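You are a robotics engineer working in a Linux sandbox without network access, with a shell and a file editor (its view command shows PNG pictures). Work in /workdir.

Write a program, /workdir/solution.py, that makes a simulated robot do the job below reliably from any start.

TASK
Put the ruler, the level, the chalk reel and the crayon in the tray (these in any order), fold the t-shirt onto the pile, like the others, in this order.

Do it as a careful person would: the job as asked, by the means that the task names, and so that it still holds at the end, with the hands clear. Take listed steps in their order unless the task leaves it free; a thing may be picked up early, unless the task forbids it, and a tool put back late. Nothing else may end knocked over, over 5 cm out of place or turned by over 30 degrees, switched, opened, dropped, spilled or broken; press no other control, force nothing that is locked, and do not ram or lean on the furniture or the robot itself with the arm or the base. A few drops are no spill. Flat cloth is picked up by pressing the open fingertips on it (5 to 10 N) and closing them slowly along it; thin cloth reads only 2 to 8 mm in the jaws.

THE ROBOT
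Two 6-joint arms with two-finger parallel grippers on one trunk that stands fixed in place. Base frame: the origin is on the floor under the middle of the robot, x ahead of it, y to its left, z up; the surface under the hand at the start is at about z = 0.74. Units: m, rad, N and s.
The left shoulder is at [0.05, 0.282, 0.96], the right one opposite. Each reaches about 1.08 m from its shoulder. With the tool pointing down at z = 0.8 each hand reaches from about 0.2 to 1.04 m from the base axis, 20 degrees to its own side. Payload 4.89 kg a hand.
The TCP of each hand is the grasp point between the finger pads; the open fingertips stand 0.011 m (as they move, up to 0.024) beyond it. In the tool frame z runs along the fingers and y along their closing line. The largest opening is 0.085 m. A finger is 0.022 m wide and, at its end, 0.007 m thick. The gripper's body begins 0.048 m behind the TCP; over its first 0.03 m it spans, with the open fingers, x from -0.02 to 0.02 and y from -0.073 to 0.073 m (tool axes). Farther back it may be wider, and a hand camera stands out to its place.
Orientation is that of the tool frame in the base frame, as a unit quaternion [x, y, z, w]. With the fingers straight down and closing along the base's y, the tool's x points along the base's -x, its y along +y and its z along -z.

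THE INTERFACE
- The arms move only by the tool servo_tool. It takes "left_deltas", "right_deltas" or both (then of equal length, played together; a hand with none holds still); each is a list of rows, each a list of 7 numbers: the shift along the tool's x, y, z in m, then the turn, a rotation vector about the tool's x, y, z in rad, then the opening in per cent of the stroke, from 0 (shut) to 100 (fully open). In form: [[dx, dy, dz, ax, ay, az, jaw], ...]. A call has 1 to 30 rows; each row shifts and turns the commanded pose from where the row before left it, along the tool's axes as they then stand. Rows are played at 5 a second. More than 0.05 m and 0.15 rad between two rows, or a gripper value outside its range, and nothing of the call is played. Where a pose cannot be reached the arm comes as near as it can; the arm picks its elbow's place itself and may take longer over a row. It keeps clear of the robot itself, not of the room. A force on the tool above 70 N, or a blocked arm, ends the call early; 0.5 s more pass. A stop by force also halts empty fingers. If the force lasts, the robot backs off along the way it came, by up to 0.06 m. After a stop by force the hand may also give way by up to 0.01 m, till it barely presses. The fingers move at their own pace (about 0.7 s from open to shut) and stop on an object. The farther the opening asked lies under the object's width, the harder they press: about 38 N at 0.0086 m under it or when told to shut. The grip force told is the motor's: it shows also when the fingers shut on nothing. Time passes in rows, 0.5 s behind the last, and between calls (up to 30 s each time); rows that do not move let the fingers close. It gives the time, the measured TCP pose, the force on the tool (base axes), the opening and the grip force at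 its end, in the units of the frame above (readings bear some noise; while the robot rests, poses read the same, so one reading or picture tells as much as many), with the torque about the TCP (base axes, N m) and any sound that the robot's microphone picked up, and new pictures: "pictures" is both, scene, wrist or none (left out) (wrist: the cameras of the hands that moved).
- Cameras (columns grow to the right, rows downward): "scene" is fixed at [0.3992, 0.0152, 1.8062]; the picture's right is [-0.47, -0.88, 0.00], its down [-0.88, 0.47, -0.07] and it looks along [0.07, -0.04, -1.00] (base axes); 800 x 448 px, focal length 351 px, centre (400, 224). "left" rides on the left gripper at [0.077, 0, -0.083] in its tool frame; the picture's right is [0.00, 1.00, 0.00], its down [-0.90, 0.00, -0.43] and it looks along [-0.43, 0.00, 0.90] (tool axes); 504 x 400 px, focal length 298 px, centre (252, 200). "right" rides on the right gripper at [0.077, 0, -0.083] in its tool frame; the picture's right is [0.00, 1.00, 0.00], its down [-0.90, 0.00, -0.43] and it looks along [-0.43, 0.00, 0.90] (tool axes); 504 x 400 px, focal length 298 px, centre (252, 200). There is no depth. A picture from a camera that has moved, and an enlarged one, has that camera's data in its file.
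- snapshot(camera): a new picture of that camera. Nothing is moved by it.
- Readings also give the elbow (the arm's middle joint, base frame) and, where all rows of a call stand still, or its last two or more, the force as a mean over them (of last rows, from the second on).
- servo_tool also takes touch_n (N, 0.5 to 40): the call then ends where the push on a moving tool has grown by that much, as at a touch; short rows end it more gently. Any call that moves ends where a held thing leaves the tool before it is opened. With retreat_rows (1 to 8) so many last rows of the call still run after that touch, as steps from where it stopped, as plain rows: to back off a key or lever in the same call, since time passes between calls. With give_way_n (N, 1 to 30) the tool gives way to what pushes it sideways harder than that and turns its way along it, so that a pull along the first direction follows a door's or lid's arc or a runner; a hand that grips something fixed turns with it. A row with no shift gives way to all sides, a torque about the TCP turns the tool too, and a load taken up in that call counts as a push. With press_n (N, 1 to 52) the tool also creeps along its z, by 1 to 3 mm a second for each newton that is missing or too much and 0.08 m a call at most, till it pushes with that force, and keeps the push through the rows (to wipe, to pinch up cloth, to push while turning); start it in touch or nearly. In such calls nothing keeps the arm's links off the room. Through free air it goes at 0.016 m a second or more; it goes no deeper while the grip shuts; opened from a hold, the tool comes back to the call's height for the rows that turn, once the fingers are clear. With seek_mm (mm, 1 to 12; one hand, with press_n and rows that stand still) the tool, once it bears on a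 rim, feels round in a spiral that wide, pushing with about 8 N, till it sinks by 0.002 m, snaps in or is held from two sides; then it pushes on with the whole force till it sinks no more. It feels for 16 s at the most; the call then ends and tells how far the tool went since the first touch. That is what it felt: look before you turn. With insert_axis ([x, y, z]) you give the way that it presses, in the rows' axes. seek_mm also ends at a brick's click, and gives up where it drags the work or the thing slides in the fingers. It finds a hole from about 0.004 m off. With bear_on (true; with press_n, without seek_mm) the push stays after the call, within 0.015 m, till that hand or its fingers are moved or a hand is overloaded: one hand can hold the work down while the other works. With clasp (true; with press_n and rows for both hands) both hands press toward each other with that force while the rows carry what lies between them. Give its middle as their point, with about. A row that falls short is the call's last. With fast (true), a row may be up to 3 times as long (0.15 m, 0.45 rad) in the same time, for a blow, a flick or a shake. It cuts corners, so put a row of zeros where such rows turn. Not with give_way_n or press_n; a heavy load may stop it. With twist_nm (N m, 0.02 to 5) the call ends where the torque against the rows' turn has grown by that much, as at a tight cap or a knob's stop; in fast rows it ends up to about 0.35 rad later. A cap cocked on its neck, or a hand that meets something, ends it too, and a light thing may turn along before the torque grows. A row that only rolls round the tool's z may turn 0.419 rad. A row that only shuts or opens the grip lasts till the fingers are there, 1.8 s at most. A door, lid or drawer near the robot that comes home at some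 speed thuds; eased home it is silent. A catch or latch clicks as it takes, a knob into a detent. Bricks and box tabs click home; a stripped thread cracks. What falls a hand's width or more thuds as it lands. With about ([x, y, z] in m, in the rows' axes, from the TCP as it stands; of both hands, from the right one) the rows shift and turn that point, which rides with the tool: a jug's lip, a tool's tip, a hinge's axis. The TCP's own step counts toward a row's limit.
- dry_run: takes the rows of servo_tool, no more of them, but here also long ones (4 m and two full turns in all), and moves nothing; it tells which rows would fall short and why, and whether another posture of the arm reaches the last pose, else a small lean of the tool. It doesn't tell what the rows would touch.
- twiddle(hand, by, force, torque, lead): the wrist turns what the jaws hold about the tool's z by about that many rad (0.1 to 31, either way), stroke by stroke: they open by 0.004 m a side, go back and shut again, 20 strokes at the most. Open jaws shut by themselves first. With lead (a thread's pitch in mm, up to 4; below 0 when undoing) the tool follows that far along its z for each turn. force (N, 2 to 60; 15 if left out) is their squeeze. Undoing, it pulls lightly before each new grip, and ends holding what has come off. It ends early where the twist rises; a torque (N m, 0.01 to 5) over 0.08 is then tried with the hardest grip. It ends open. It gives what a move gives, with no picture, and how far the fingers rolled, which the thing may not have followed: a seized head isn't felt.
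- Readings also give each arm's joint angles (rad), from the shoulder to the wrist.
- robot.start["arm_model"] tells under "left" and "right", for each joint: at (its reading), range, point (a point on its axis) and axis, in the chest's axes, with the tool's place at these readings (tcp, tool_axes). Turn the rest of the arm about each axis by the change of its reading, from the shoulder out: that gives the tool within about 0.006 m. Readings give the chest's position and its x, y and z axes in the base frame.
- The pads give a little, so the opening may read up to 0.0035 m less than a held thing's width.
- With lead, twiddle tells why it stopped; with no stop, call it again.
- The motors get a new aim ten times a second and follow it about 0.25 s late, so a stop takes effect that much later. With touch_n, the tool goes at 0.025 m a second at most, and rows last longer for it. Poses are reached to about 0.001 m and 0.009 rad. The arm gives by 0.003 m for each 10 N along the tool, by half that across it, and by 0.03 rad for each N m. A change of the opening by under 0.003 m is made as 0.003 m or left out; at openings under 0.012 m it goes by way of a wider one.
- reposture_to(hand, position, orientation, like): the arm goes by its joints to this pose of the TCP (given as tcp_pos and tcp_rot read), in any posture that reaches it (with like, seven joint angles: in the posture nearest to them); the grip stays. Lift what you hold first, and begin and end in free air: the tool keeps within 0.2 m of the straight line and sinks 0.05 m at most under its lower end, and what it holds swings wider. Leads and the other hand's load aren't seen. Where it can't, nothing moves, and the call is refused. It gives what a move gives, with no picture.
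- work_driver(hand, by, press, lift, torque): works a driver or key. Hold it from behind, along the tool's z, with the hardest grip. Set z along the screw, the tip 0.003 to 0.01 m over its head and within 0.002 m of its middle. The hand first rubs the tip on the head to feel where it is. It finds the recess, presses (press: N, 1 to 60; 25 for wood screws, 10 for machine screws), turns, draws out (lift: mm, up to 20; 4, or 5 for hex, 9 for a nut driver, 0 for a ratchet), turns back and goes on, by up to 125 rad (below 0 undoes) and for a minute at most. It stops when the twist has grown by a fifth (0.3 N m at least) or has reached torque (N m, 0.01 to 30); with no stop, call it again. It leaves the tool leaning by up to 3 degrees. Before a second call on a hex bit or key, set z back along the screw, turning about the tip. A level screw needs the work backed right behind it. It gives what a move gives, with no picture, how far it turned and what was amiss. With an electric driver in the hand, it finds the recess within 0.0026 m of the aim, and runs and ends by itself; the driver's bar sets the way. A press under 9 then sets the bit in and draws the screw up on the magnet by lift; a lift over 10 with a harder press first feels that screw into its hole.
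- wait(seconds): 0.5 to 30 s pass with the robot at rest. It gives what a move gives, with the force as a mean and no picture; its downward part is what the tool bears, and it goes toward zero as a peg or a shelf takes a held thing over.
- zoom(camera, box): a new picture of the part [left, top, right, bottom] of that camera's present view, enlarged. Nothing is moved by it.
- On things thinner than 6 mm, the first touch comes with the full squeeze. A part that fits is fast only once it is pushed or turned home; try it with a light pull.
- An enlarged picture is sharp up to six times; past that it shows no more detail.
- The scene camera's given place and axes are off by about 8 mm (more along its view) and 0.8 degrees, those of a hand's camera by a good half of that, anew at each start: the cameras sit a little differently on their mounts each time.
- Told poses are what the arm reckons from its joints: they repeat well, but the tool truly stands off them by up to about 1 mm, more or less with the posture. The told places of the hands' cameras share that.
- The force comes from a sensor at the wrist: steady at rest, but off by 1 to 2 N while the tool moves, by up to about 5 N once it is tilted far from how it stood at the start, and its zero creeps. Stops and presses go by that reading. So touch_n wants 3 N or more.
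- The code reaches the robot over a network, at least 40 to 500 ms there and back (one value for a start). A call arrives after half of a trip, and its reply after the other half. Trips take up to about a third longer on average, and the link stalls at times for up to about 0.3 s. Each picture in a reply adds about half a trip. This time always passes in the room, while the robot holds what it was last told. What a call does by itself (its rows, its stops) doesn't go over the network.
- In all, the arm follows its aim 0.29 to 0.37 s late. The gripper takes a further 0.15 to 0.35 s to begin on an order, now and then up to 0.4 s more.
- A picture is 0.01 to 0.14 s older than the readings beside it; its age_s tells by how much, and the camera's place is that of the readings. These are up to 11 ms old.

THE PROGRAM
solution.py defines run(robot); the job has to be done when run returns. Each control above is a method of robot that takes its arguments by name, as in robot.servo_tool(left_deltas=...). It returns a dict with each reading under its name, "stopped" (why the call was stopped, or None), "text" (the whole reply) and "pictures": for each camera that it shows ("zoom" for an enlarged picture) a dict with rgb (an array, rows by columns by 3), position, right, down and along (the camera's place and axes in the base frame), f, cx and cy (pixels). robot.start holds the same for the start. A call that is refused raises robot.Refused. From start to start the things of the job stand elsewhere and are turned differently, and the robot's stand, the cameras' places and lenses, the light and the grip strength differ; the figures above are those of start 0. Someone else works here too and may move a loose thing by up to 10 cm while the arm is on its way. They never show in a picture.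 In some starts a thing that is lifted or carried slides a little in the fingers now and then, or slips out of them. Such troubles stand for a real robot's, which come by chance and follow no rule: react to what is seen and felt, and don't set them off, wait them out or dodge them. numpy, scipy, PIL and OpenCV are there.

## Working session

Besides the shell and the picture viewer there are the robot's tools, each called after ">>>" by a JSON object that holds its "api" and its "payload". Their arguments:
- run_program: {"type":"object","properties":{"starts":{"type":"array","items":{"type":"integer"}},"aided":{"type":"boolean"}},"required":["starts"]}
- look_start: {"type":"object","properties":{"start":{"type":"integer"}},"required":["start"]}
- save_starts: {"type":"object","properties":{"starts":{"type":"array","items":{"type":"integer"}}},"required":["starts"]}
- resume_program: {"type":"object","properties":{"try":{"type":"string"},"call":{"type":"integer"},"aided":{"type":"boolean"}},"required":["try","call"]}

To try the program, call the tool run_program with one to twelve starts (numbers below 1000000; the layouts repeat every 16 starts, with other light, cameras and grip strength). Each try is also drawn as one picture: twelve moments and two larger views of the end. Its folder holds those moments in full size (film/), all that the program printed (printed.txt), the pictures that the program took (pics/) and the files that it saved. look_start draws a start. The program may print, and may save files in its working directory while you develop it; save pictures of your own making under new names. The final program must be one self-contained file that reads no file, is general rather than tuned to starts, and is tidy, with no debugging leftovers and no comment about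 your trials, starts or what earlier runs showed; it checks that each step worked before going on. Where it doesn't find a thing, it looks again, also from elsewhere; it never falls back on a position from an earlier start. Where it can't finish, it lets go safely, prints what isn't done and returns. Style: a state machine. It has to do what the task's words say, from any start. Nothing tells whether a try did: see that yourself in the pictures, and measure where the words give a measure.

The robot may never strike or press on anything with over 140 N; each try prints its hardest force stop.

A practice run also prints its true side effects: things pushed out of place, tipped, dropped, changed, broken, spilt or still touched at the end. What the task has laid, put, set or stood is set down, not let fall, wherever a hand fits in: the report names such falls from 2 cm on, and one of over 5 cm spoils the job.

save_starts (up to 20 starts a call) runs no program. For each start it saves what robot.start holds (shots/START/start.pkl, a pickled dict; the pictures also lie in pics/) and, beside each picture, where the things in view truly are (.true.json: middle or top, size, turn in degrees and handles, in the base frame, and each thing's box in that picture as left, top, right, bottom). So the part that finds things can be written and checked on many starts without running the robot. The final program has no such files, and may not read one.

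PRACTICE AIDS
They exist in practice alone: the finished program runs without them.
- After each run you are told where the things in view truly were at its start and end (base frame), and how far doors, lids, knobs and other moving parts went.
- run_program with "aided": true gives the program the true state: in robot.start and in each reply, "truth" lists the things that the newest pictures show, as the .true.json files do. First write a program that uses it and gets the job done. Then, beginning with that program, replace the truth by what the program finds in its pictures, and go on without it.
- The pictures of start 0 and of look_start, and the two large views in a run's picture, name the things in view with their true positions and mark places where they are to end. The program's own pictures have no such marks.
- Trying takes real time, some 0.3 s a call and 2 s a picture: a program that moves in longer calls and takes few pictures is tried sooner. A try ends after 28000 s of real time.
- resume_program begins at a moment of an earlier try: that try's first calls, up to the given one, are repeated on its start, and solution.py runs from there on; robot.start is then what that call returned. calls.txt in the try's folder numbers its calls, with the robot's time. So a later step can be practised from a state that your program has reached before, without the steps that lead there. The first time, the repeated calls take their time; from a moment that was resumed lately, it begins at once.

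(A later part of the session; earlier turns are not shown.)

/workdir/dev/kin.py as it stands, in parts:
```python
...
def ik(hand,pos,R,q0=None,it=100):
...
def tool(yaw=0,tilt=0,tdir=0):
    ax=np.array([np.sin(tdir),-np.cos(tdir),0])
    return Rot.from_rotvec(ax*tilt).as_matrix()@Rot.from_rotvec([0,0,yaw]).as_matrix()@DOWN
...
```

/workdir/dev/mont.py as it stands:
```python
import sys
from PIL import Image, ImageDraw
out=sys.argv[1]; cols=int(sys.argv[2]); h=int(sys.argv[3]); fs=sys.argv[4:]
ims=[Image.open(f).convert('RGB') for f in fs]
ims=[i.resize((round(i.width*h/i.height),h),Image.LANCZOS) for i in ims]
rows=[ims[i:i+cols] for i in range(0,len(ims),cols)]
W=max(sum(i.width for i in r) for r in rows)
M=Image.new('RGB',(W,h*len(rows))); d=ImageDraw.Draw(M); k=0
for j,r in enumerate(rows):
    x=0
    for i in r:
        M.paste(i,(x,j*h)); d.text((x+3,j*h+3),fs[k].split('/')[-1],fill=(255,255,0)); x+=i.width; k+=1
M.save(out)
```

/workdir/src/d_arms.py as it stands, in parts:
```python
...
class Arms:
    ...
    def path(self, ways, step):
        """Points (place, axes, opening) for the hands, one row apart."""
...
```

>>> {"api": "run_program", "payload": {"starts": [1,0,12,11,4,13]}}

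```text
start 1: the program ran to its end; ended at 257 s after 108 calls; force stops 0; side effects: none; picture: runs/011_start1/film.png
truly, at the start (base frame, m): ruler middle [0.349, 0.325, 0.748], turned -99.0 degrees; tray top [0.554, 0.23, 0.744], turned 102.0 degrees; level middle [0.335, 0.23, 0.749], turned 3.0 degrees; chalk reel middle [0.373, 0.162, 0.755], turned 5.0 degrees; crayon middle [0.342, 0.042, 0.748], turned 4.0 degrees; blue t-shirt middle [0.635, -0.219, 0.742], its own corners (two of the hem, then the upper outer ends) [[0.255, 0.01, 0.742], [0.281, -0.487, 0.742], [0.836, -0.571, 0.741], [0.798, 0.152, 0.742]], the middle of its top edge [0.948, -0.203, 0.742], 100% lying open; tray middle [0.554, 0.23, 0.76], turned -78.0 degrees
truly, at the end (base frame, m): ruler middle [0.586, 0.237, 0.752], turned -80.0 degrees; tray top [0.554, 0.23, 0.744], turned 102.0 degrees; level middle [0.549, 0.21, 0.753], turned -77.0 degrees; chalk reel middle [0.498, 0.248, 0.759], turned -78.0 degrees; crayon middle [0.623, 0.245, 0.752], turned -79.0 degrees; blue t-shirt middle [0.436, -0.644, 0.781], its own corners (two of the hem, then the upper outer ends) [[0.563, -0.526, 0.763], [0.568, -0.716, 0.78], [0.493, -0.625, 0.78], [0.494, -0.611, 0.78]], the middle of its top edge [0.628, -0.65, 0.781], 34% lying open; folded blue t-shirt middle [0.457, -0.673, 0.769], turned -88.0 degrees; folded blue t-shirt middle [0.471, -0.669, 0.749], turned -89.0 degrees; tray middle [0.554, 0.23, 0.76], turned -78.0 degrees

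start 0: the program ran to its end; ended at 325 s after 119 calls; force stops 0; side effects: none; picture: runs/011_start0/film.png
truly, at the start (base frame, m): ruler middle [0.542, 0.306, 0.748], turned -35.0 degrees; tray top [0.662, 0.126, 0.744], turned 89.0 degrees; level middle [0.49, 0.175, 0.749], turned 1.0 degrees; chalk reel middle [0.414, 0.048, 0.755], turned -6.0 degrees; crayon middle [0.479, -0.02, 0.748], turned 0.0 degrees; blue t-shirt middle [0.735, -0.319, 0.742], its own corners (two of the hem, then the upper outer ends) [[0.355, -0.09, 0.742], [0.381, -0.587, 0.742], [0.936, -0.671, 0.741], [0.898, 0.052, 0.742]], the middle of its top edge [1.048, -0.303, 0.742], 100% lying open; tray middle [0.662, 0.126, 0.76], turned -91.0 degrees
truly, at the end (base frame, m): ruler middle [0.695, 0.128, 0.752], turned -92.0 degrees; tray top [0.663, 0.126, 0.744], turned 89.0 degrees; level middle [0.653, 0.107, 0.753], turned -90.0 degrees; chalk reel middle [0.611, 0.157, 0.759], turned -91.0 degrees; crayon middle [0.733, 0.125, 0.752], turned -91.0 degrees; blue t-shirt middle [0.533, -0.738, 0.79], its own corners (two of the hem, then the upper outer ends) [[0.625, -0.665, 0.785], [0.632, -0.754, 0.784], [0.6, -0.655, 0.78], [0.596, -0.737, 0.788]], the middle of its top edge [0.727, -0.767, 0.781], 29% lying open; folded blue t-shirt middle [0.558, -0.76, 0.769], turned -85.0 degrees; folded blue t-shirt middle [0.57, -0.75, 0.749], turned -88.0 degrees

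start 12: the program ran to its end; ended at 277 s after 114 calls; force stops 0; side effects: none; picture: runs/011_start12/film.png
truly, at the start (base frame, m): ruler middle [0.265, 0.253, 0.748], turned 83.0 degrees; tray top [0.535, 0.246, 0.744], turned 76.0 degrees; level middle [0.36, 0.356, 0.749], turned 93.0 degrees; chalk reel middle [0.346, 0.25, 0.755], turned -171.0 degrees; crayon middle [0.306, 0.151, 0.748], turned -13.0 degrees; blue t-shirt middle [0.585, -0.219, 0.742], its own corners (two of the hem, then the upper outer ends) [[0.205, 0.01, 0.742], [0.231, -0.487, 0.742], [0.786, -0.571, 0.741], [0.748, 0.152, 0.742]], the middle of its top edge [0.898, -0.203, 0.742], 100% lying open; tray middle [0.535, 0.246, 0.76], turned -104.0 degrees
truly, at the end (base frame, m): ruler middle [0.566, 0.238, 0.752], turned 74.0 degrees; tray top [0.536, 0.245, 0.744], turned 76.0 degrees; level middle [0.523, 0.228, 0.753], turned 77.0 degrees; chalk reel middle [0.49, 0.276, 0.759], turned 76.0 degrees; crayon middle [0.604, 0.228, 0.752], turned -104.0 degrees; blue t-shirt middle [0.374, -0.643, 0.781], its own corners (two of the hem, then the upper outer ends) [[0.469, -0.517, 0.764], [0.492, -0.718, 0.784], [0.479, -0.624, 0.781], [0.432, -0.597, 0.78]], the middle of its top edge [0.575, -0.644, 0.781], 36% lying open; folded blue t-shirt middle [0.4, -0.67, 0.769], turned -89.0 degrees; folded blue t-shirt middle [0.413, -0.667, 0.749], turned -89.0 degrees; tray middle [0.536, 0.245, 0.76], turned -104.0 degrees

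start 11: the program ran to its end; ended at 291 s after 131 calls; force stops 0; side effects: none; picture: runs/011_start11/film.png
truly, at the start (base frame, m): ruler middle [0.383, 0.271, 0.748], turned -114.0 degrees; tray top [0.532, 0.102, 0.744], turned 91.0 degrees; level middle [0.29, 0.077, 0.749], turned 10.0 degrees; chalk reel middle [0.248, 0.0, 0.755], turned -7.0 degrees; crayon middle [0.318, -0.094, 0.748], turned -15.0 degrees; blue t-shirt middle [0.585, -0.369, 0.742], its own corners (two of the hem, then the upper outer ends) [[0.205, -0.14, 0.742], [0.232, -0.637, 0.742], [0.786, -0.721, 0.741], [0.748, 0.002, 0.742]], the middle of its top edge [0.898, -0.352, 0.742], 100% lying open; tray middle [0.532, 0.102, 0.76], turned -89.0 degrees
truly, at the end (base frame, m): ruler middle [0.564, 0.104, 0.752], turned -90.0 degrees; tray top [0.533, 0.102, 0.744], turned 91.0 degrees; level middle [0.523, 0.085, 0.753], turned -89.0 degrees; chalk reel middle [0.479, 0.133, 0.759], turned -88.0 degrees; crayon middle [0.603, 0.105, 0.752], turned -89.0 degrees; blue t-shirt middle [0.385, -0.793, 0.778], its own corners (two of the hem, then the upper outer ends) [[0.494, -0.607, 0.742], [0.49, -0.881, 0.785], [0.471, -0.778, 0.78], [0.447, -0.667, 0.741]], the middle of its top edge [0.586, -0.816, 0.781], 39% lying open; folded blue t-shirt middle [0.41, -0.812, 0.769], turned -87.0 degrees; folded blue t-shirt middle [0.423, -0.808, 0.749], turned -88.0 degrees

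start 4: the program ran to its end; ended at 268 s after 106 calls; force stops 1, the hardest at 70 N; side effects: none; picture: runs/011_start4/film.png
truly, at the start (base frame, m): ruler middle [0.396, 0.22, 0.752], turned 6.0 degrees; tray top [0.616, 0.193, 0.744], turned 87.0 degrees; level middle [0.426, 0.161, 0.749], turned 3.0 degrees; chalk reel middle [0.443, 0.088, 0.755], turned 12.0 degrees; crayon middle [0.399, 0.352, 0.748], turned -19.0 degrees; blue t-shirt middle [0.685, -0.219, 0.742], its own corners (two of the hem, then the upper outer ends) [[0.305, 0.01, 0.742], [0.331, -0.487, 0.742], [0.886, -0.571, 0.741], [0.848, 0.152, 0.742]], the middle of its top edge [0.998, -0.203, 0.742], 100% lying open; tray middle [0.616, 0.193, 0.76], turned -93.0 degrees
truly, at the end (base frame, m): ruler middle [0.654, 0.194, 0.756], turned -93.0 degrees; tray top [0.617, 0.193, 0.744], turned 87.0 degrees; level middle [0.611, 0.175, 0.753], turned -92.0 degrees; chalk reel middle [0.569, 0.226, 0.759], turned -93.0 degrees; crayon middle [0.689, 0.192, 0.752], turned -93.0 degrees; blue t-shirt middle [0.48, -0.65, 0.786], its own corners (two of the hem, then the upper outer ends) [[0.561, -0.527, 0.784], [0.566, -0.644, 0.785], [0.527, -0.576, 0.78], [0.539, -0.632, 0.787]], the middle of its top edge [0.687, -0.665, 0.781], 33% lying open; folded blue t-shirt middle [0.524, -0.653, 0.749], turned -85.0 degrees; folded blue t-shirt middle [0.51, -0.669, 0.769], turned -85.0 degrees; tray middle [0.617, 0.193, 0.76], turned -93.0 degrees

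start 13: the program ran to its end; ended at 243 s after 114 calls; force stops 0; side effects: none; picture: runs/011_start13/film.png
truly, at the start (base frame, m): ruler middle [0.415, 0.229, 0.748], turned 136.0 degrees; tray top [0.605, 0.157, 0.744], turned 110.0 degrees; level middle [0.368, 0.121, 0.749], turned -175.0 degrees; chalk reel middle [0.41, 0.05, 0.755], turned -10.0 degrees; crayon middle [0.371, -0.03, 0.748], turned -13.0 degrees; blue t-shirt middle [0.685, -0.319, 0.742], its own corners (two of the hem, then the upper outer ends) [[0.305, -0.09, 0.742], [0.331, -0.587, 0.742], [0.886, -0.671, 0.741], [0.848, 0.052, 0.742]], the middle of its top edge [0.998, -0.303, 0.742], 100% lying open; tray middle [0.605, 0.157, 0.76], turned -70.0 degrees
truly, at the end (base frame, m): ruler middle [0.636, 0.169, 0.752], turned 110.0 degrees; tray top [0.605, 0.157, 0.744], turned 110.0 degrees; level middle [0.604, 0.135, 0.753], turned 111.0 degrees; chalk reel middle [0.547, 0.165, 0.759], turned -69.0 degrees; crayon middle [0.671, 0.182, 0.752], turned -69.0 degrees; blue t-shirt middle [0.502, -0.746, 0.785], its own corners (two of the hem, then the upper outer ends) [[0.593, -0.668, 0.783], [0.636, -0.79, 0.784], [0.568, -0.683, 0.781], [0.556, -0.74, 0.784]], the middle of its top edge [0.7, -0.751, 0.781], 33% lying open; folded blue t-shirt middle [0.53, -0.748, 0.749], turned -83.0 degrees; folded blue t-shirt middle [0.516, -0.766, 0.769], turned -82.0 degrees
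```

```bash
cd /workdir; cat > dev/last.py <<'E'
import sys,glob,subprocess
# usage: last.py RUN cam from to   -> montage of pictures [from:to] of that camera for each start
run,cam,a,b=sys.argv[1:5]; a=int(a); b=int(b) or None; H=sys.argv[5] if len(sys.argv)>5 else '330'
rows=[sorted(glob.glob(d+f'/pics/*_{cam}.png'))[a:b] for d in sorted(glob.glob(f'/workdir/runs/{run}*'))]
subprocess.run(['python3','/workdir/dev/mont.py','/workdir/v/a.png',sys.argv[6] if len(sys.argv)>6 else str(len(rows[0])),H,*sum(rows,[])])
print([d.split('_')[-1] for d in sorted(glob.glob(f'/workdir/runs/{run}*'))])
E
python3 dev/last.py 011 right -2 0 380 4; for d in runs/011*; do echo $d; sed -n '/find_shirt/,$p' $d/log.txt | grep -v '^   \[\|^==' | cut -c1-170; done
```

```text
['start0', 'start1', 'start11', 'start12', 'start13', 'start4']
runs/011_start0
shirt <0.709,-0.321 2.9d> False [[-0.344, -0.364], [0.344, 0.366]]
shirt <0.710,-0.321 3.0d> True [[-0.344, -0.366], [0.344, 0.366]]
pile <0.540,-0.764 0.7d 0.355x0.278> [-0.0026, -0.0002]
half <0.395,-0.337 3.0d> 1.0 [[-0.012, 0.348] [-0.006, 0.36] [0.002, 0.346] [0.006, 0.312]]
place <0.355,-0.137 0.7d> [-0.178, 0.629]
packet <0.541,-0.106 0.7d 0.366x0.282> <0.387,-0.108 0.7d> 0.98
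pile now <0.537,-0.429 3.0d 0.347x0.274> <0.536,-0.422 0.7d 0.355x0.278>
rest 0.113 from 0.323
runs/011_start1
shirt <0.618,-0.223 3.1d> False [[-0.342, -0.364], [0.342, 0.352]]
shirt <0.618,-0.223 2.8d> True [[-0.344, -0.364], [0.344, 0.366]]
pile <0.440,-0.665 0.6d 0.352x0.276> [0.0049, -0.0016]
half <0.347,-0.235 2.8d> 0.99 [[0.0, 0.342] [-0.002, 0.354] [0.0, 0.342] [0.002, 0.312]]
place <0.257,-0.045 0.6d> [-0.176, 0.622]
packet <0.440,-0.022 0.9d 0.366x0.287> <0.284,-0.017 1.0d> 0.97
pile now <0.435,-0.345 3.0d 0.351x0.271> <0.436,-0.339 0.6d 0.352x0.276>
rest 0.0 from 0.323
runs/011_start11
shirt <0.561,-0.366 2.9d> False [[-0.348, -0.372], [0.348, 0.374]]
shirt <0.562,-0.366 2.9d> False [[-0.348, -0.372], [0.348, 0.374]]
shirt <0.562,-0.366 2.9d> True [[-0.348, -0.372], [0.348, 0.374]]
pile <0.389,-0.814 0.1d 0.361x0.284> [-0.0021, 0.0028]
half <0.355,-0.378 2.9d> 1.02 [[-0.012, 0.354] [-0.004, 0.368] [0.002, 0.356] [0.006, 0.324]]
place <0.208,-0.159 0.1d> [-0.181, 0.655]
packet <0.401,-0.132 -2.2d 0.373x0.314> <0.241,-0.120 0.9d> 1.0
pile now <0.392,-0.478 1.5d 0.351x0.279> <0.389,-0.470 0.1d 0.361x0.284>
rest 0.095 from 0.346
runs/011_start12
shirt <0.559,-0.220 2.5d> False [[-0.348, -0.368], [0.346, 0.37]]
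shirt <0.559,-0.219 2.8d> True [[-0.346, -0.368], [0.346, 0.37]]
pile <0.390,-0.664 0.5d 0.358x0.281> [-0.0052, 0.0016]
half <0.357,-0.231 2.8d> 0.99 [[-0.012, 0.346] [-0.006, 0.358] [0.002, 0.348] [0.006, 0.316]]
place <0.205,-0.063 0.5d> [-0.179, 0.603]
packet <0.400,-0.040 -0.2d 0.367x0.297> <0.241,-0.044 3.7d> 0.97
pile now <0.392,-0.375 2.7d 0.343x0.276> <0.387,-0.366 0.5d 0.358x0.281>
rest 0.0 from 0.334
runs/011_start13
shirt <0.667,-0.319 2.7d> False [[-0.35, -0.372], [0.348, 0.378]]
shirt <0.665,-0.317 3.1d> True [[-0.348, -0.376], [0.348, 0.374]]
pile <0.488,-0.764 1.1d 0.363x0.284> [0.0029, 0.0027]
half <0.349,-0.339 1.6d> 1.03 [[0.004, 0.358] [-0.002, 0.37] [0.002, 0.358] [0.004, 0.326]]
place <0.295,-0.138 1.1d> [-0.181, 0.629]
packet <0.486,-0.110 1.0d 0.378x0.297> <0.330,-0.115 0.9d> 1.02
pile now <0.482,-0.447 3.9d 0.349x0.280> <0.482,-0.439 1.1d 0.363x0.284>
rest 0.094 from 0.336
runs/011_start4
shirt <0.663,-0.221 3.3d> False [[-0.344, -0.37], [0.342, 0.356]]
shirt <0.664,-0.222 3.0d> True [[-0.346, -0.368], [0.344, 0.368]]
pile <0.490,-0.663 0.5d 0.357x0.280> [0.0, -0.002]
half <0.351,-0.234 3.0d> 0.99 [[-0.014, 0.346] [-0.006, 0.362] [0.0, 0.332] [0.004, 0.3]]
place <0.306,-0.073 0.5d> [-0.179, 0.592]
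packet <0.490,-0.040 0.7d 0.371x0.278> <0.333,-0.044 -1.8d> 0.96
pile now <0.489,-0.363 2.2d 0.351x0.275> <0.487,-0.357 0.5d 0.357x0.280>
rest 0.01 from 0.322
```

View /workdir/v/a.png

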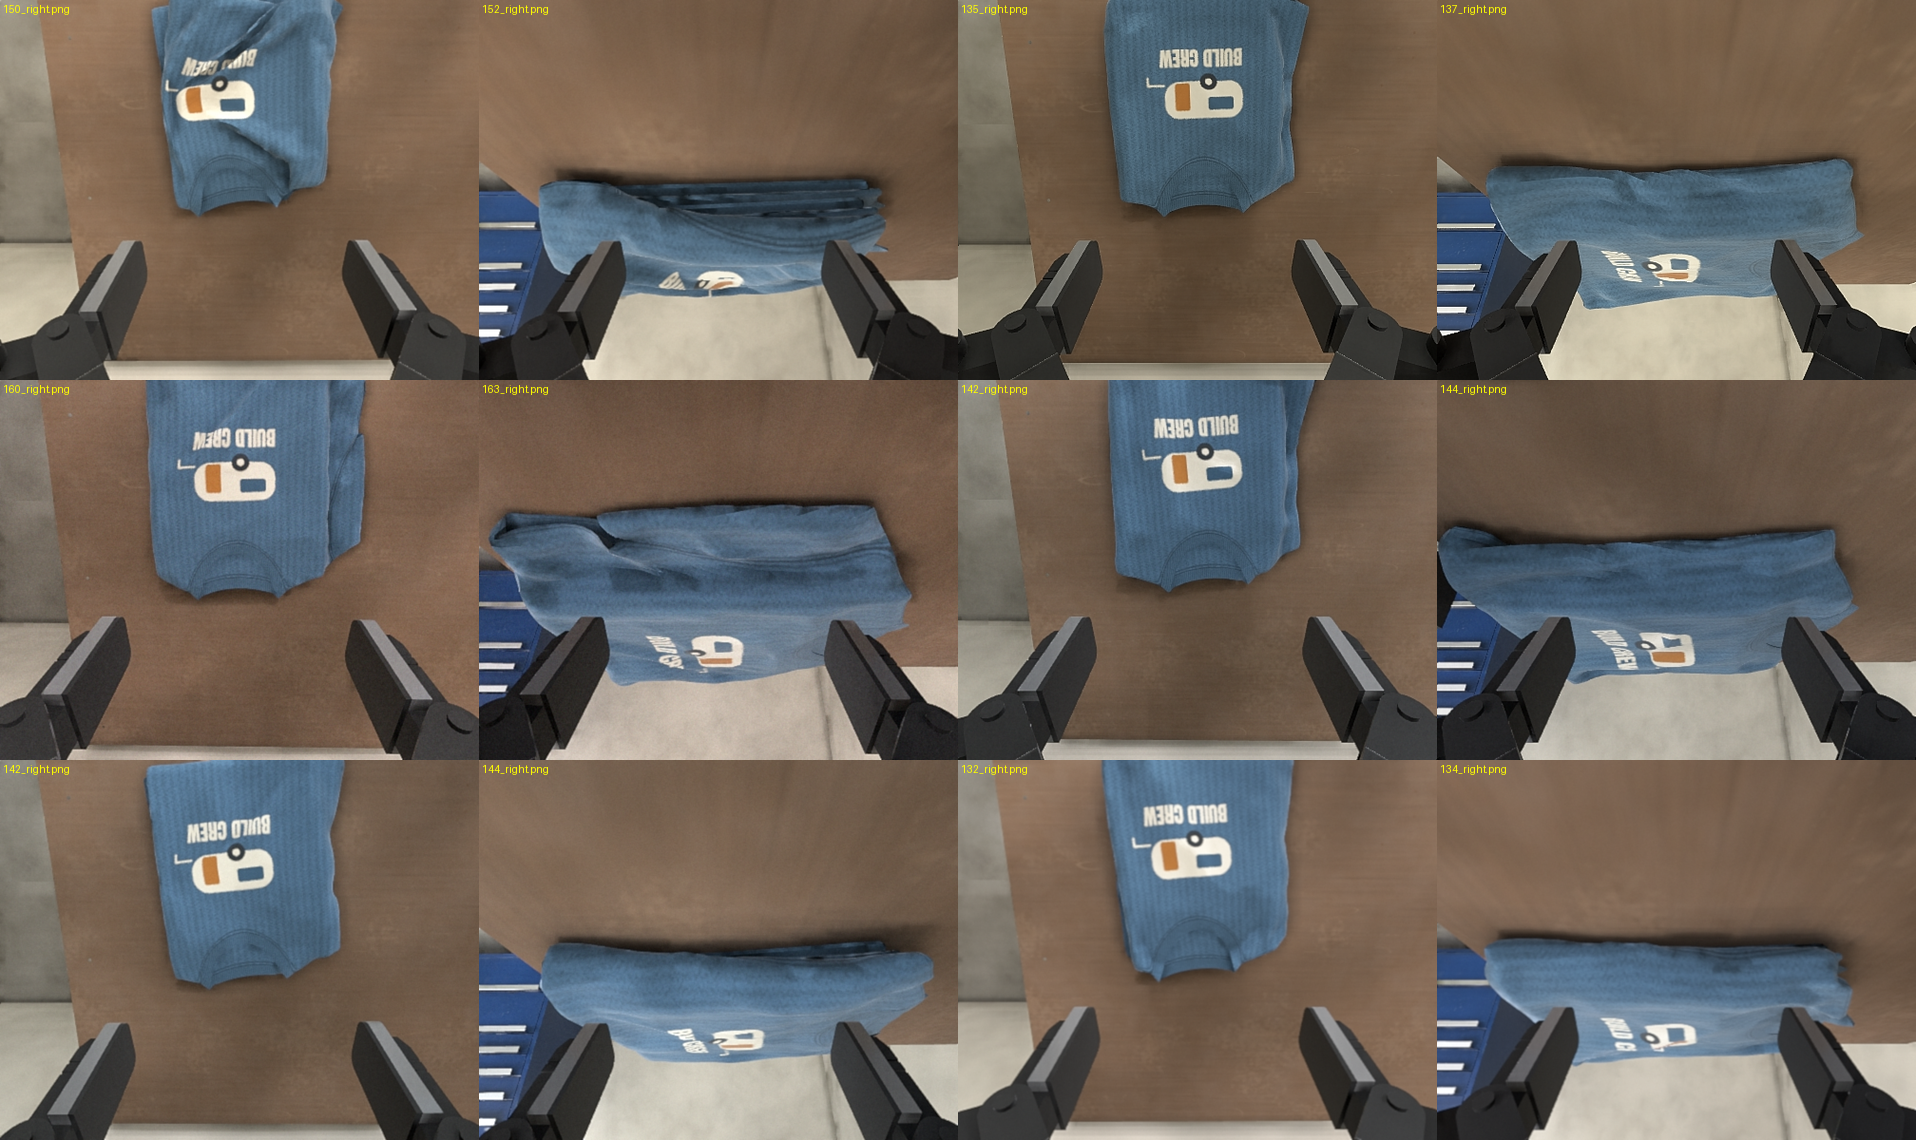

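```bash
cd /workdir; sed -n '/find_shirt/,$p' runs/011_start1/log.txt | sed -E "s/F=\[[^]]*\]//g; s/ln=\[[^]]*\]//g" | cut -c1-150; for d in runs/011*; do tail -1 $d/log.txt | cut -c1-30; done
```

```text
== find_shirt
   [42 190s t=111.3] n=13   r:[0.472, -0.299] h=0.479   o=0.0853 g=0.1 l:[0.42, 0.42] h=0.300   o=0.0853 g=0.0
   [43 194s t=113.8] n=7   r:[0.752, -0.3] h=0.399   o=0.0853 g=0.0 l:[0.421, 0.42] h=0.301   o=0.0853 g=0.0
shirt <0.618,-0.223 3.1d> False [[-0.342, -0.364], [0.342, 0.352]]
   [44 199s t=116.6] n=7   r:[0.471, -0.235] h=0.428   o=0.0853 g=0.1 l:[0.42, 0.419] h=0.301   o=0.0853 g=0.0
   [45 203s t=119.1] n=7   r:[0.769, -0.217] h=0.429   o=0.0853 g=0.2 l:[0.42, 0.42] h=0.300   o=0.0853 g=0.0
shirt <0.618,-0.223 2.8d> True [[-0.344, -0.364], [0.344, 0.366]]
== find_pile
   [46 211s t=123.9] n=12   r:[0.504, -0.663] h=0.499   o=0.0853 g=0.0 l:[0.42, 0.42] h=0.300   o=0.0853 g=0.1
   [47 217s t=128.6] n=13   r:[0.448, -0.615] h=0.428   o=0.0853 g=0.1
   [48 226s t=135.0] n=26   r:[0.439, -0.717] h=0.429   o=0.0853 g=0.1
pile <0.440,-0.665 0.6d 0.352x0.276> [0.0049, -0.0016]
== fold_in_half
   [49 242s t=142.0] n=29   l:[0.577, -0.003] h=0.005   o=0.0336 g=0.0 r:[0.598, -0.449] h=0.004   o=0.0345 g=0.0
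   [50 283s t=143.9] n=5 {'press_n': 7}  l:[0.577, -0.003] h=0.002   o=0.0339 g=0.5 r:[0.598, -0.449] h=0.001   o=0.0348 g=0.3
   [51 409s t=151.7] n=5 {'press_n': 7}  l:[0.578, -0.004] h=0.003   o=0.0049 g=6.6 r:[0.598, -0.449] h=0.003   o=0.0055 g=4.7
   [52 508s t=154.7] n=11   l:[0.718, 0.009] h=0.341   o=0.0049 g=5.7 r:[0.741, -0.447] h=0.340   o=0.0052 g=4.3
   [53 654s t=159.3] n=19   l:[0.321, -0.009] h=0.010   o=0.0049 g=6.2 r:[0.342, -0.465] h=0.010   o=0.0052 g=4.1
   [54 675s t=160.8] n=1   l:[0.32, -0.009] h=0.010   o=0.0235 g=0.1 r:[0.342, -0.465] h=0.010   o=0.0241 g=0.1
   [55 693s t=162.2] n=3   l:[0.32, -0.009] h=0.090   o=0.0235 g=0.2 r:[0.341, -0.464] h=0.090   o=0.0241 g=0.2
== fold_sides
   [56 699s t=165.9] n=14   r:[0.582, -0.209] h=0.439   o=0.0853 g=0.0 l:[0.421, 0.419] h=0.301   o=0.0853 g=0.1
half <0.347,-0.235 2.8d> 0.99 [[0.0, 0.342] [-0.002, 0.354] [0.0, 0.342] [0.002, 0.312]]
   [57 713s t=170.3] n=15   l:[0.588, -0.085] h=0.006   o=0.0513 g=0.0 r:[0.336, -0.097] h=0.007   o=0.0513 g=0.0
   [58 750s t=172.1] n=5 {'press_n': 10}  l:[0.588, -0.086] h=0.001   o=0.0525 g=1.0 r:[0.337, -0.097] h=0.001   o=0.0519 g=1.1
   [59 1088s t=179.9] n=5 {'press_n': 10}  l:[0.588, -0.086] h=0.004   o=0.0075 g=10.4 r:[0.338, -0.097] h=0.005   o=0.0081 g=7.9
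place <0.257,-0.045 0.6d> [-0.176, 0.622]
   [60 1218s t=183.7] n=15   l:[0.534, 0.061] h=0.509   o=0.0072 g=9.5 r:[0.277, 0.059] h=0.510   o=0.0067 g=6.3
   [61 1424s t=189.9] n=26   l:[0.531, 0.102] h=0.021   o=0.0072 g=9.7 r:[0.276, 0.1] h=0.021   o=0.0067 g=5.6
   [62 1468s t=191.3] n=1   l:[0.531, 0.103] h=0.020   o=0.0244 g=0.2 r:[0.276, 0.1] h=0.021   o=0.0241 g=0.0
   [63 1503s t=192.8] n=3   l:[0.531, 0.103] h=0.100   o=0.0244 g=0.0 r:[0.276, 0.1] h=0.101   o=0.0241 g=0.1
== fetch_pile
   [64 1519s t=196.2] n=13   r:[0.516, -0.043] h=0.438   o=0.0853 g=0.0 l:[0.419, 0.42] h=0.299   o=0.0847 g=0.1
packet <0.440,-0.022 0.9d 0.366x0.287> <0.284,-0.017 1.0d> 0.97
   [65 1533s t=202.8] n=25   r:[0.441, -0.824] h=-0.006   o=0.0853 g=0.1
   [66 1546s t=207.8] n=21   r:[0.439, -0.511] h=0.131   o=0.0853 g=0.1
== lift_onto_pile
   [67 1552s t=211.2] n=13   r:[0.518, -0.34] h=0.439   o=0.0853 g=0.0 l:[0.421, 0.42] h=0.300   o=0.0847 g=0.1
pile now <0.435,-0.345 3.0d 0.351x0.271> <0.436,-0.339 0.6d 0.352x0.276>
   [68 1574s t=215.7] n=16   l:[0.549, -0.149] h=0.016   o=0.0423 g=0.1 r:[0.293, -0.144] h=0.017   o=0.0432 g=0.1
   [69 1636s t=217.5] n=5 {'press_n': 10}  l:[0.55, -0.149] h=0.006   o=0.0432 g=1.2 r:[0.293, -0.144] h=0.010   o=0.0435 g=0.4
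   [70 2049s t=225.9] n=5 {'press_n': 10}  l:[0.551, -0.148] h=0.008   o=0.0075 g=5.4 r:[0.293, -0.143] h=0.012   o=0.0081 g=22.3
rest 0.0 from 0.323
   [71 2217s t=228.9] n=8   l:[0.537, -0.267] h=0.076   o=0.0041 g=23.3 r:[0.281, -0.273] h=0.078   o=0.0067 g=19.0
   [72 2359s t=232.2] n=9   l:[0.549, -0.468] h=0.059   o=0.0041 g=22.9 r:[0.293, -0.474] h=0.060   o=0.0067 g=19.7
   [73 2411s t=233.6] n=1   l:[0.549, -0.468] h=0.059   o=0.0241 g=0.1 r:[0.293, -0.474] h=0.059   o=0.0235 g=0.0
   [74 2450s t=235.0] n=3   l:[0.55, -0.468] h=0.139   o=0.0241 g=0.1 r:[0.293, -0.474] h=0.138   o=0.0235 g=0.1
== finish_drag
   [75 2465s t=240.1] n=21   r:[0.519, -0.345] h=0.438   o=0.0847 g=0.1 l:[0.418, 0.42] h=0.298   o=0.0853 g=0.0
== return_pile
   [76 2508s t=244.8] n=18   r:[0.425, -0.186] h=-0.005   o=0.0861 g=1.3
   [77 2788s t=249.8] n=21   r:[0.443, -0.494] h=0.129   o=0.0847 g=0.1
   [78 2793s t=253.2] n=13   r:[0.535, -0.662] h=0.439   o=0.0847 g=0.0 l:[0.421, 0.42] h=0.299   o=0.0853 g=0.0
   [79 2801s t=257.1] n=14   r:[0.437, -0.405] h=0.100   o=0.0847 g=0.0
   [90 4046s t=323.8] n=14   r
   [79 2801s t=257.1] n=14   r
   [96 3529s t=291.1] n=14   r
   [82 2899s t=276.0] n=14   r
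   [85 2988s t=243.0] n=14   r
   [78 2390s t=267.8] n=14   r
```

```bash
cd /workdir; for s in 1 12 11 13 0; do ls runs/011_start$s/pics/*.png | xargs -n1 basename | tail -13 | tr '\n' ' '; echo; done; python3 dev/mont.py v/a.png 5 300 $(for s in 1 11; do ls runs/011_start$s/pics/*.png | tail -11 | head -10; done)
```

```text
081_right.png 083_right.png 086_right.png 098_right.png 110_right.png 115_right.png 120_left.png 121_right.png 124_left.png 125_right.png 130_right.png 135_right.png 137_right.png 
089_right.png 091_right.png 094_right.png 106_right.png 117_right.png 122_right.png 127_left.png 128_right.png 130_left.png 131_right.png 137_right.png 142_right.png 144_right.png 
095_right.png 098_right.png 110_right.png 127_right.png 132_right.png 137_left.png 138_right.png 140_left.png 141_right.png 146_right.png 156_right.png 160_right.png 163_right.png 
080_right.png 083_right.png 095_right.png 107_right.png 112_right.png 117_left.png 118_right.png 121_left.png 122_right.png 127_right.png 137_right.png 142_right.png 144_right.png 
083_right.png 086_right.png 098_right.png 109_right.png 114_right.png 125_left.png 126_right.png 129_left.png 130_right.png 136_right.png 145_right.png 150_right.png 152_right.png 
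```

View /workdir/v/a.png

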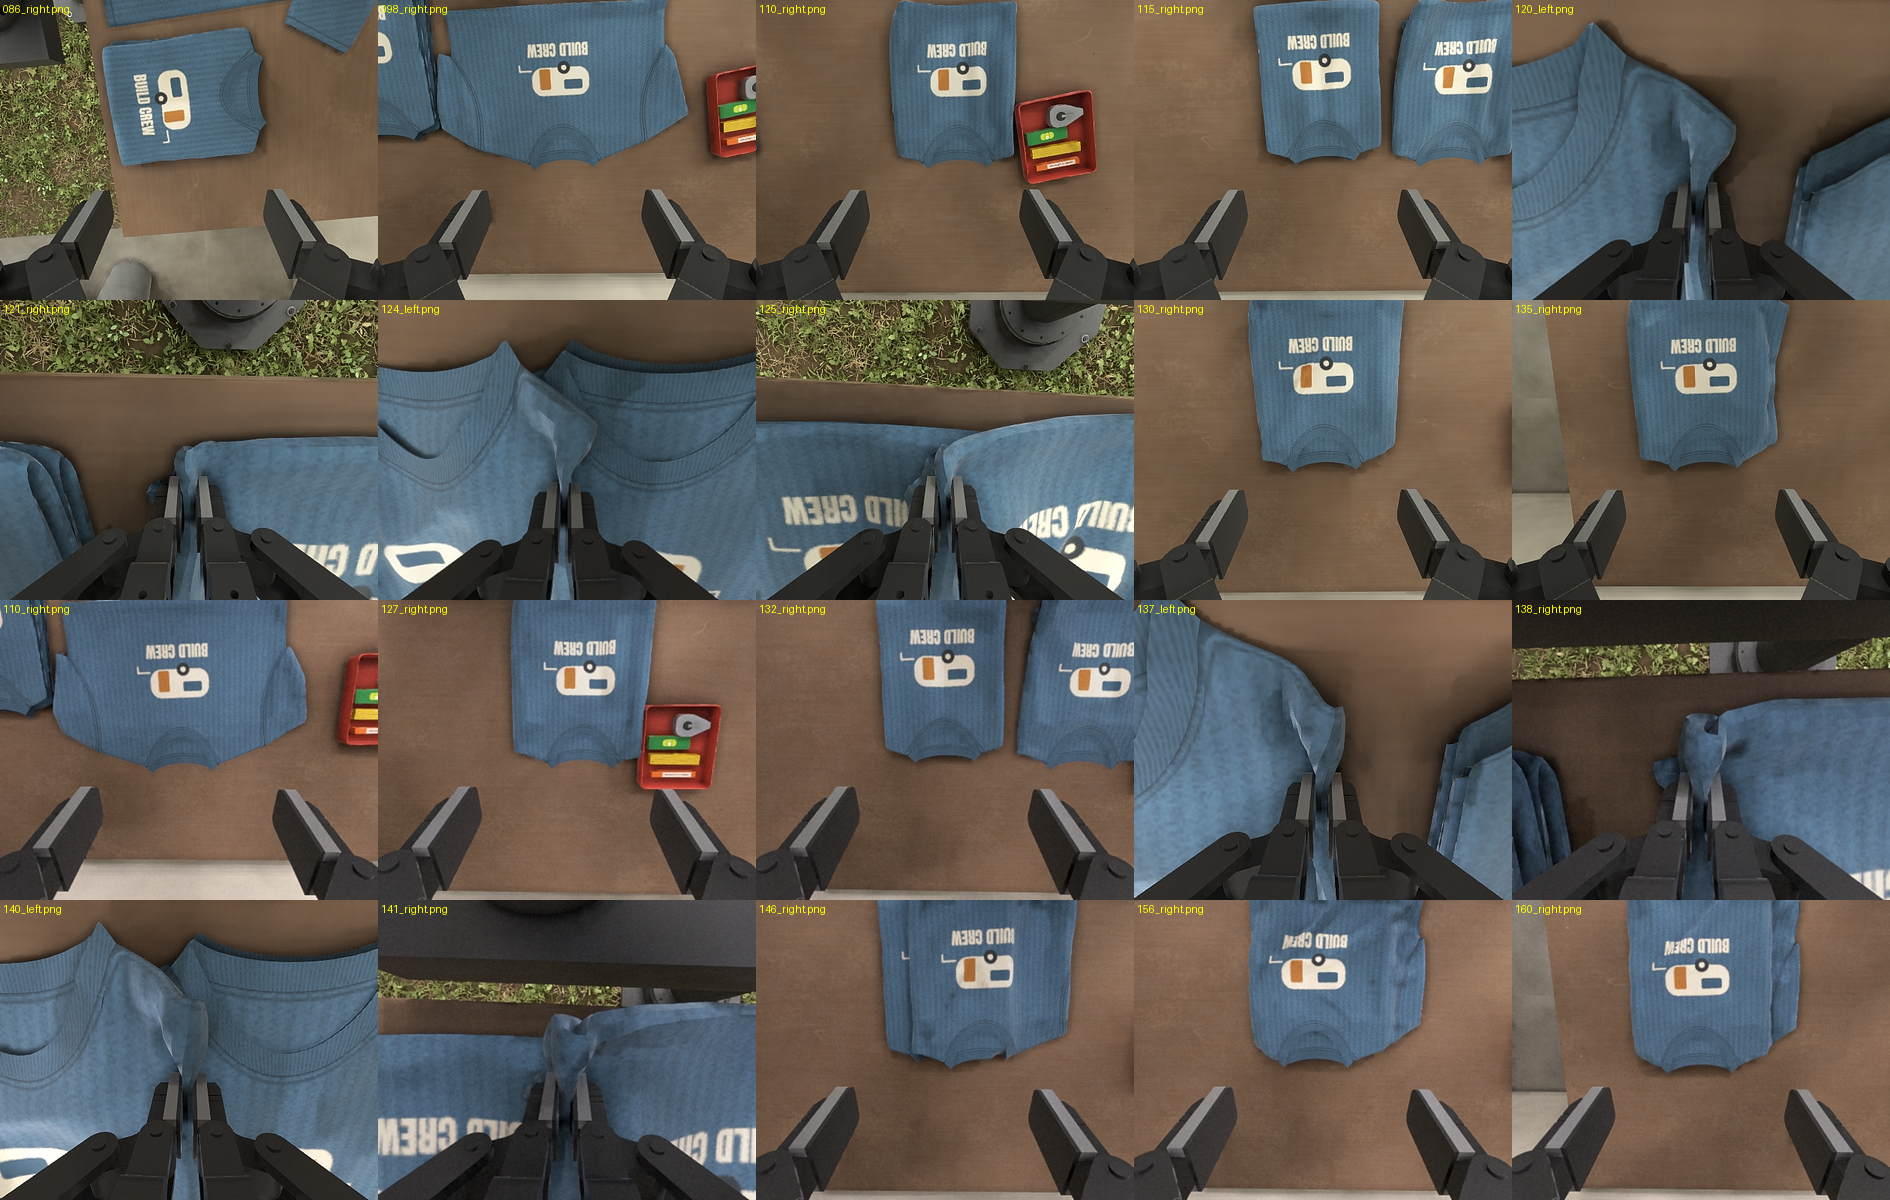

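```bash
cd /workdir; for s in 0 4 11; do echo "--- $s"; sed -n '/fold_in_half/,$p' runs/011_start$s/log.txt | grep "press_n\|stopped\|==" | sed -E "s/F=\[[^]]*\]//g; s/ln=\[[^]]*\]//g; s/\[[-0-9.]+, [-0-9.]+\]//g" | cut -c1-190; done; python3 dev/mont.py v/a.png 3 330 shots/{0,7,11,14,2,8}/pics/000_scene.png
```

```text
--- 0
== fold_in_half
   [49 293s t=160.7] n=5 {'press_n': 7}  l: h=0.002   o=0.0344 g=1.0 r: h=0.001   o=0.0336 g=0.8
   [50 528s t=168.4] n=5 {'press_n': 7}  l: h=0.003   o=0.0051 g=8.4 r: h=0.003   o=0.0045 g=37.6
== fold_sides
   [57 1197s t=191.9] n=5 {'press_n': 10}  l: h=0.000   o=0.052 g=2.4 r: h=0.001   o=0.0515 g=1.7
   [58 1561s t=200.2] n=5 {'press_n': 10}  l: h=0.004   o=0.008 g=14.6 r: h=0.004   o=0.0077 g=35.0
== fetch_pile
== lift_onto_pile
   [68 2231s t=242.0] n=5 {'press_n': 10}  l: h=0.001   o=0.0432 g=1.8 r: h=0.010   o=0.0429 g=0.5
   [69 2565s t=250.2] n=5 {'press_n': 10}  l: h=0.004   o=0.0035 g=38.4 r: h=0.012   o=0.0077 g=17.6
   [73 2833s t=259.6] n=5 {'press_n': 14}  l: h=0.001   o=0.0435 g=3.4 r: h=0.007   o=0.0435 g=2.7
   [74 3111s t=266.1] n=5 {'press_n': 14}  l: h=0.004   o=0.004 g=37.5 r: h=0.010   o=0.008 g=27.3
== finish_drag
   [81 3538s t=288.1] n=5 {'press_n': 10}  r: h=0.045   o=0.0432 g=1.2
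   [82 3759s t=296.0] n=5 {'press_n': 10}  r: h=0.047   o=0.0064 g=7.1
== return_pile
--- 4
== fold_in_half
   [49 294s t=154.4] n=5 {'press_n': 7}  l: h=0.002   o=0.0346 g=0.0 r: h=0.001   o=0.0346 g=0.5
   [50 343s t=156.9] n=5 {'press_n': 7} stopped in row 4 (left hand): the force on the tool passed its limit at 70 N (the readings are from after the stop); the commanded pose is now the mea
== fold_sides
   [57 575s t=179.6] n=5 {'press_n': 10}  l: h=0.001   o=0.0508 g=1.9 r: h=0.000   o=0.0511 g=1.1
   [58 736s t=187.5] n=5 {'press_n': 10}  l: h=0.005   o=0.0068 g=8.1 r: h=0.004   o=0.0072 g=10.0
== fetch_pile
== lift_onto_pile
   [68 1304s t=226.4] n=5 {'press_n': 10}  l: h=0.004   o=0.0436 g=2.3 r: h=0.010   o=0.0432 g=0.6
   [69 1613s t=234.8] n=5 {'press_n': 10}  l: h=0.006   o=0.0065 g=10.6 r: h=0.012   o=0.0072 g=23.5
== finish_drag
== return_pile
--- 11
== fold_in_half
   [55 283s t=147.3] n=5 {'press_n': 7}  l: h=0.001   o=0.0344 g=0.6 r: h=0.001   o=0.0344 g=0.5
   [56 421s t=154.5] n=5 {'press_n': 7}  l: h=0.002   o=0.0024 g=43.8 r: h=0.003   o=0.0048 g=7.0
== fold_sides
   [63 708s t=174.6] n=5 {'press_n': 10}  l: h=0.001   o=0.0516 g=1.7 r: h=0.000   o=0.0516 g=1.5
   [64 1041s t=183.0] n=5 {'press_n': 10}  l: h=0.004   o=0.0068 g=15.6 r: h=0.004   o=0.0048 g=44.6
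   [68 1238s t=190.2] n=5 {'press_n': 10}  l: h=0.001   o=0.052 g=2.0 r: h=0.001   o=0.0512 g=1.6
   [69 1582s t=199.4] n=5 {'press_n': 10}  l: h=0.004   o=0.0068 g=27.1 r: h=0.004   o=0.0076 g=19.1
== fetch_pile
== lift_onto_pile
   [79 2170s t=236.2] n=5 {'press_n': 10}  l: h=0.003   o=0.0432 g=1.3 r: h=0.012   o=0.0428 g=0.3
   [80 2517s t=243.8] n=5 {'press_n': 10}  l: h=0.004   o=0.0064 g=13.7 r: h=0.012   o=0.0068 g=29.5
== finish_drag
   [87 2881s t=260.8] n=5 {'press_n': 10}  r: h=0.046   o=0.0424 g=0.8
   [88 3177s t=268.2] n=5 {'press_n': 10}  r: h=0.047   o=0.0064 g=13.8
== return_pile
```

View /workdir/v/a.png

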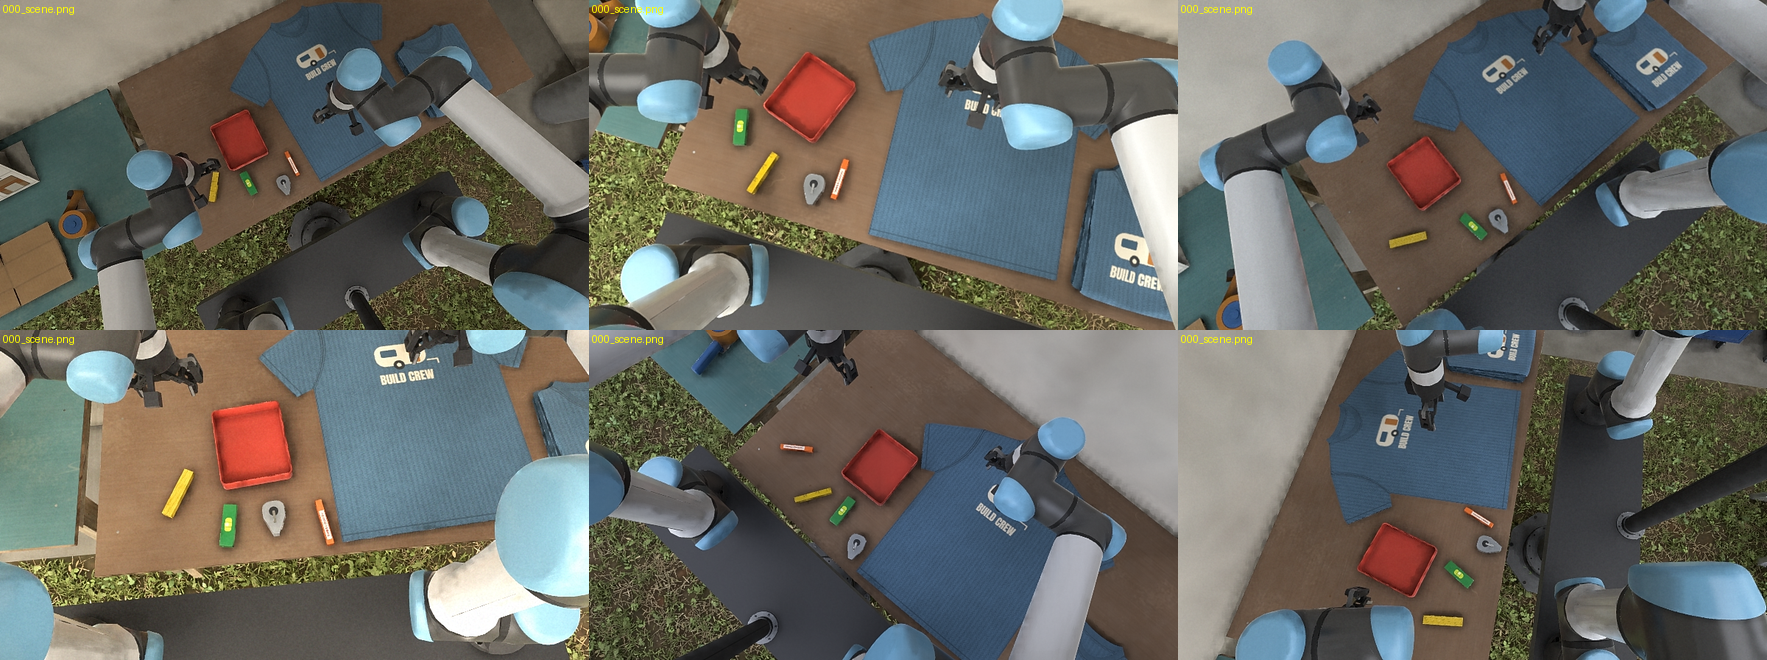

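```bash
cd /workdir; cat dev/rect.py | head -30; grep -A3 "70 N" runs/011_start4/log.txt | cut -c1-600; cat > /tmp/r.py <<'E'
import sys; sys.path.insert(0,'/workdir/dev')
from kin import *
for h in (0.06,0.2,0.33,0.45,0.55):
    print(h,end=': ')
    for tilt in (0,15,25,35,45,55,65,75):
        ok=[0];q=None
        for r in np.arange(0.6,1.15,0.01):
            R=tool(0,np.radians(tilt),0); q,e=ik('right',np.array([0.06+r,-0.42,0.74+h])-0.024*R[:,2],R,q)
            if e<1e-3 and q[3]>0.3: ok.append(r)
        print(tilt,round(max(ok),2),end=' | ')
    print()
E
python3 /tmp/r.py
```

```text
import numpy as np, cv2, pickle, json
def project(p, P):
    d=np.asarray(P,float)-p['position']
    z=d@p['along']
    return np.stack([p['cx']+p['f']*(d@p['right'])/z, p['cy']+p['f']*(d@p['down'])/z],-1)
def rect(p,z=0.742,x0=0.1,x1=1.2,y0=-1.1,y1=0.7,res=0.00125):
    xs=np.arange(x1,x0,-res); ys=np.arange(y1,y0,-res)
    X,Y=np.meshgrid(xs,ys,indexing='ij')
    uv=project(p,np.stack([X,Y,np.full_like(X,z)],-1)).astype(np.float32)-0.5
    im=cv2.remap(p['rgb'],uv[...,0],uv[...,1],cv2.INTER_CUBIC)
    return im
def grid(im,x1=1.2,y1=0.7,res=0.00125,step=0.1):
    im=im.copy()
    H,W=im.shape[:2]
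    for x in np.arange(np.floor(x1/step)*step,x1-H*res,-step):
        r=int(round((x1-x)/res)); cv2.line(im,(0,r),(W,r),(255,255,0),1); cv2.putText(im,f'{x:.2f}',(0,r-2),0,0.4,(255,255,255))
    for y in np.arange(np.floor(y1/step)*step,y1-W*res,-step):
        c=int(round((y1-y)/res)); cv2.line(im,(c,0),(c,H),(255,255,0),1); cv2.putText(im,f'{y:.2f}',(c+2,12),0,0.4,(255,255,255))
    return im
if __name__=='__main__':
    import sys
    for s in sys.argv[1:]:
        st=pickle.load(open(f'shots/{s}/start.pkl','rb'))
        cv2.imwrite(f'v/rect{s}.png',grid(rect(st['pictures']['scene']))[...,::-1])
   [50 343s t=156.9] n=5 {'press_n': 7} stopped in row 4 (left hand): the force on the tool passed its limit at 70 N (the readings are from after the stop); the commanded pose is now the measured one l:[0.619, 0.001] h=0.004 ln=[0, 0] F=[-0.1, 0.2, 1.1] o=0.0025 g=3.5 r:[0.643, -0.447] h=0.003 ln=[0, 0] F=[-0.2, 0.1, 2.0] o=0.0029 g=5.2
   [51 398s t=160.5] n=10   l:[0.719, 0.013] h=0.345 ln=[0, 0] F=[0.1, -0.9, -0.8] o=0.0014 g=27.0 r:[0.742, -0.448] h=0.344 ln=[0, 0] F=[0.2, 0.7, -0.6] o=0.0029 g=5.3
   [52 469s t=165.4] n=19   l:[0.317, -0.01] h=0.011 ln=[0, 0] F=[0.7, -0.5, 0.6] o=0.0014 g=27.0 r:[0.343, -0.468] h=0.011 ln=[-3, 1] F=[1.0, 0.3, 0.0] o=0.0029 g=4.7
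   [53 495s t=166.9] n=1   l:[0.317, -0.01] h=0.011 ln=[0, 0] F=[0.2, -0.4, -0.1] o=0.0238 g=0.0 r:[0.342, -0.468] h=0.010 ln=[-3, 1] F=[0.5, -0.3, 0.2] o=0.0238 g=0.1
0.06: 0 0.91 | 15 0.98 | 25 1.02 | 35 1.05 | 45 1.07 | 55 1.08 | 65 1.09 | 75 1.08 | 
0.2: 0 0.87 | 15 0.95 | 25 1.0 | 35 1.04 | 45 1.07 | 55 1.09 | 65 1.1 | 75 1.1 | 
0.33: 0 0.82 | 15 0.9 | 25 0.96 | 35 1.0 | 45 1.04 | 55 1.07 | 65 1.09 | 75 1.09 | 
0.45: 0 0.74 | 15 0.84 | 25 0.89 | 35 0.95 | 45 0.99 | 55 1.03 | 65 1.06 | 75 1.07 | 
0.55: 0 0.65 | 15 0.75 | 25 0.82 | 35 0.88 | 45 0.94 | 55 0.98 | 65 1.02 | 75 1.04 | 
```

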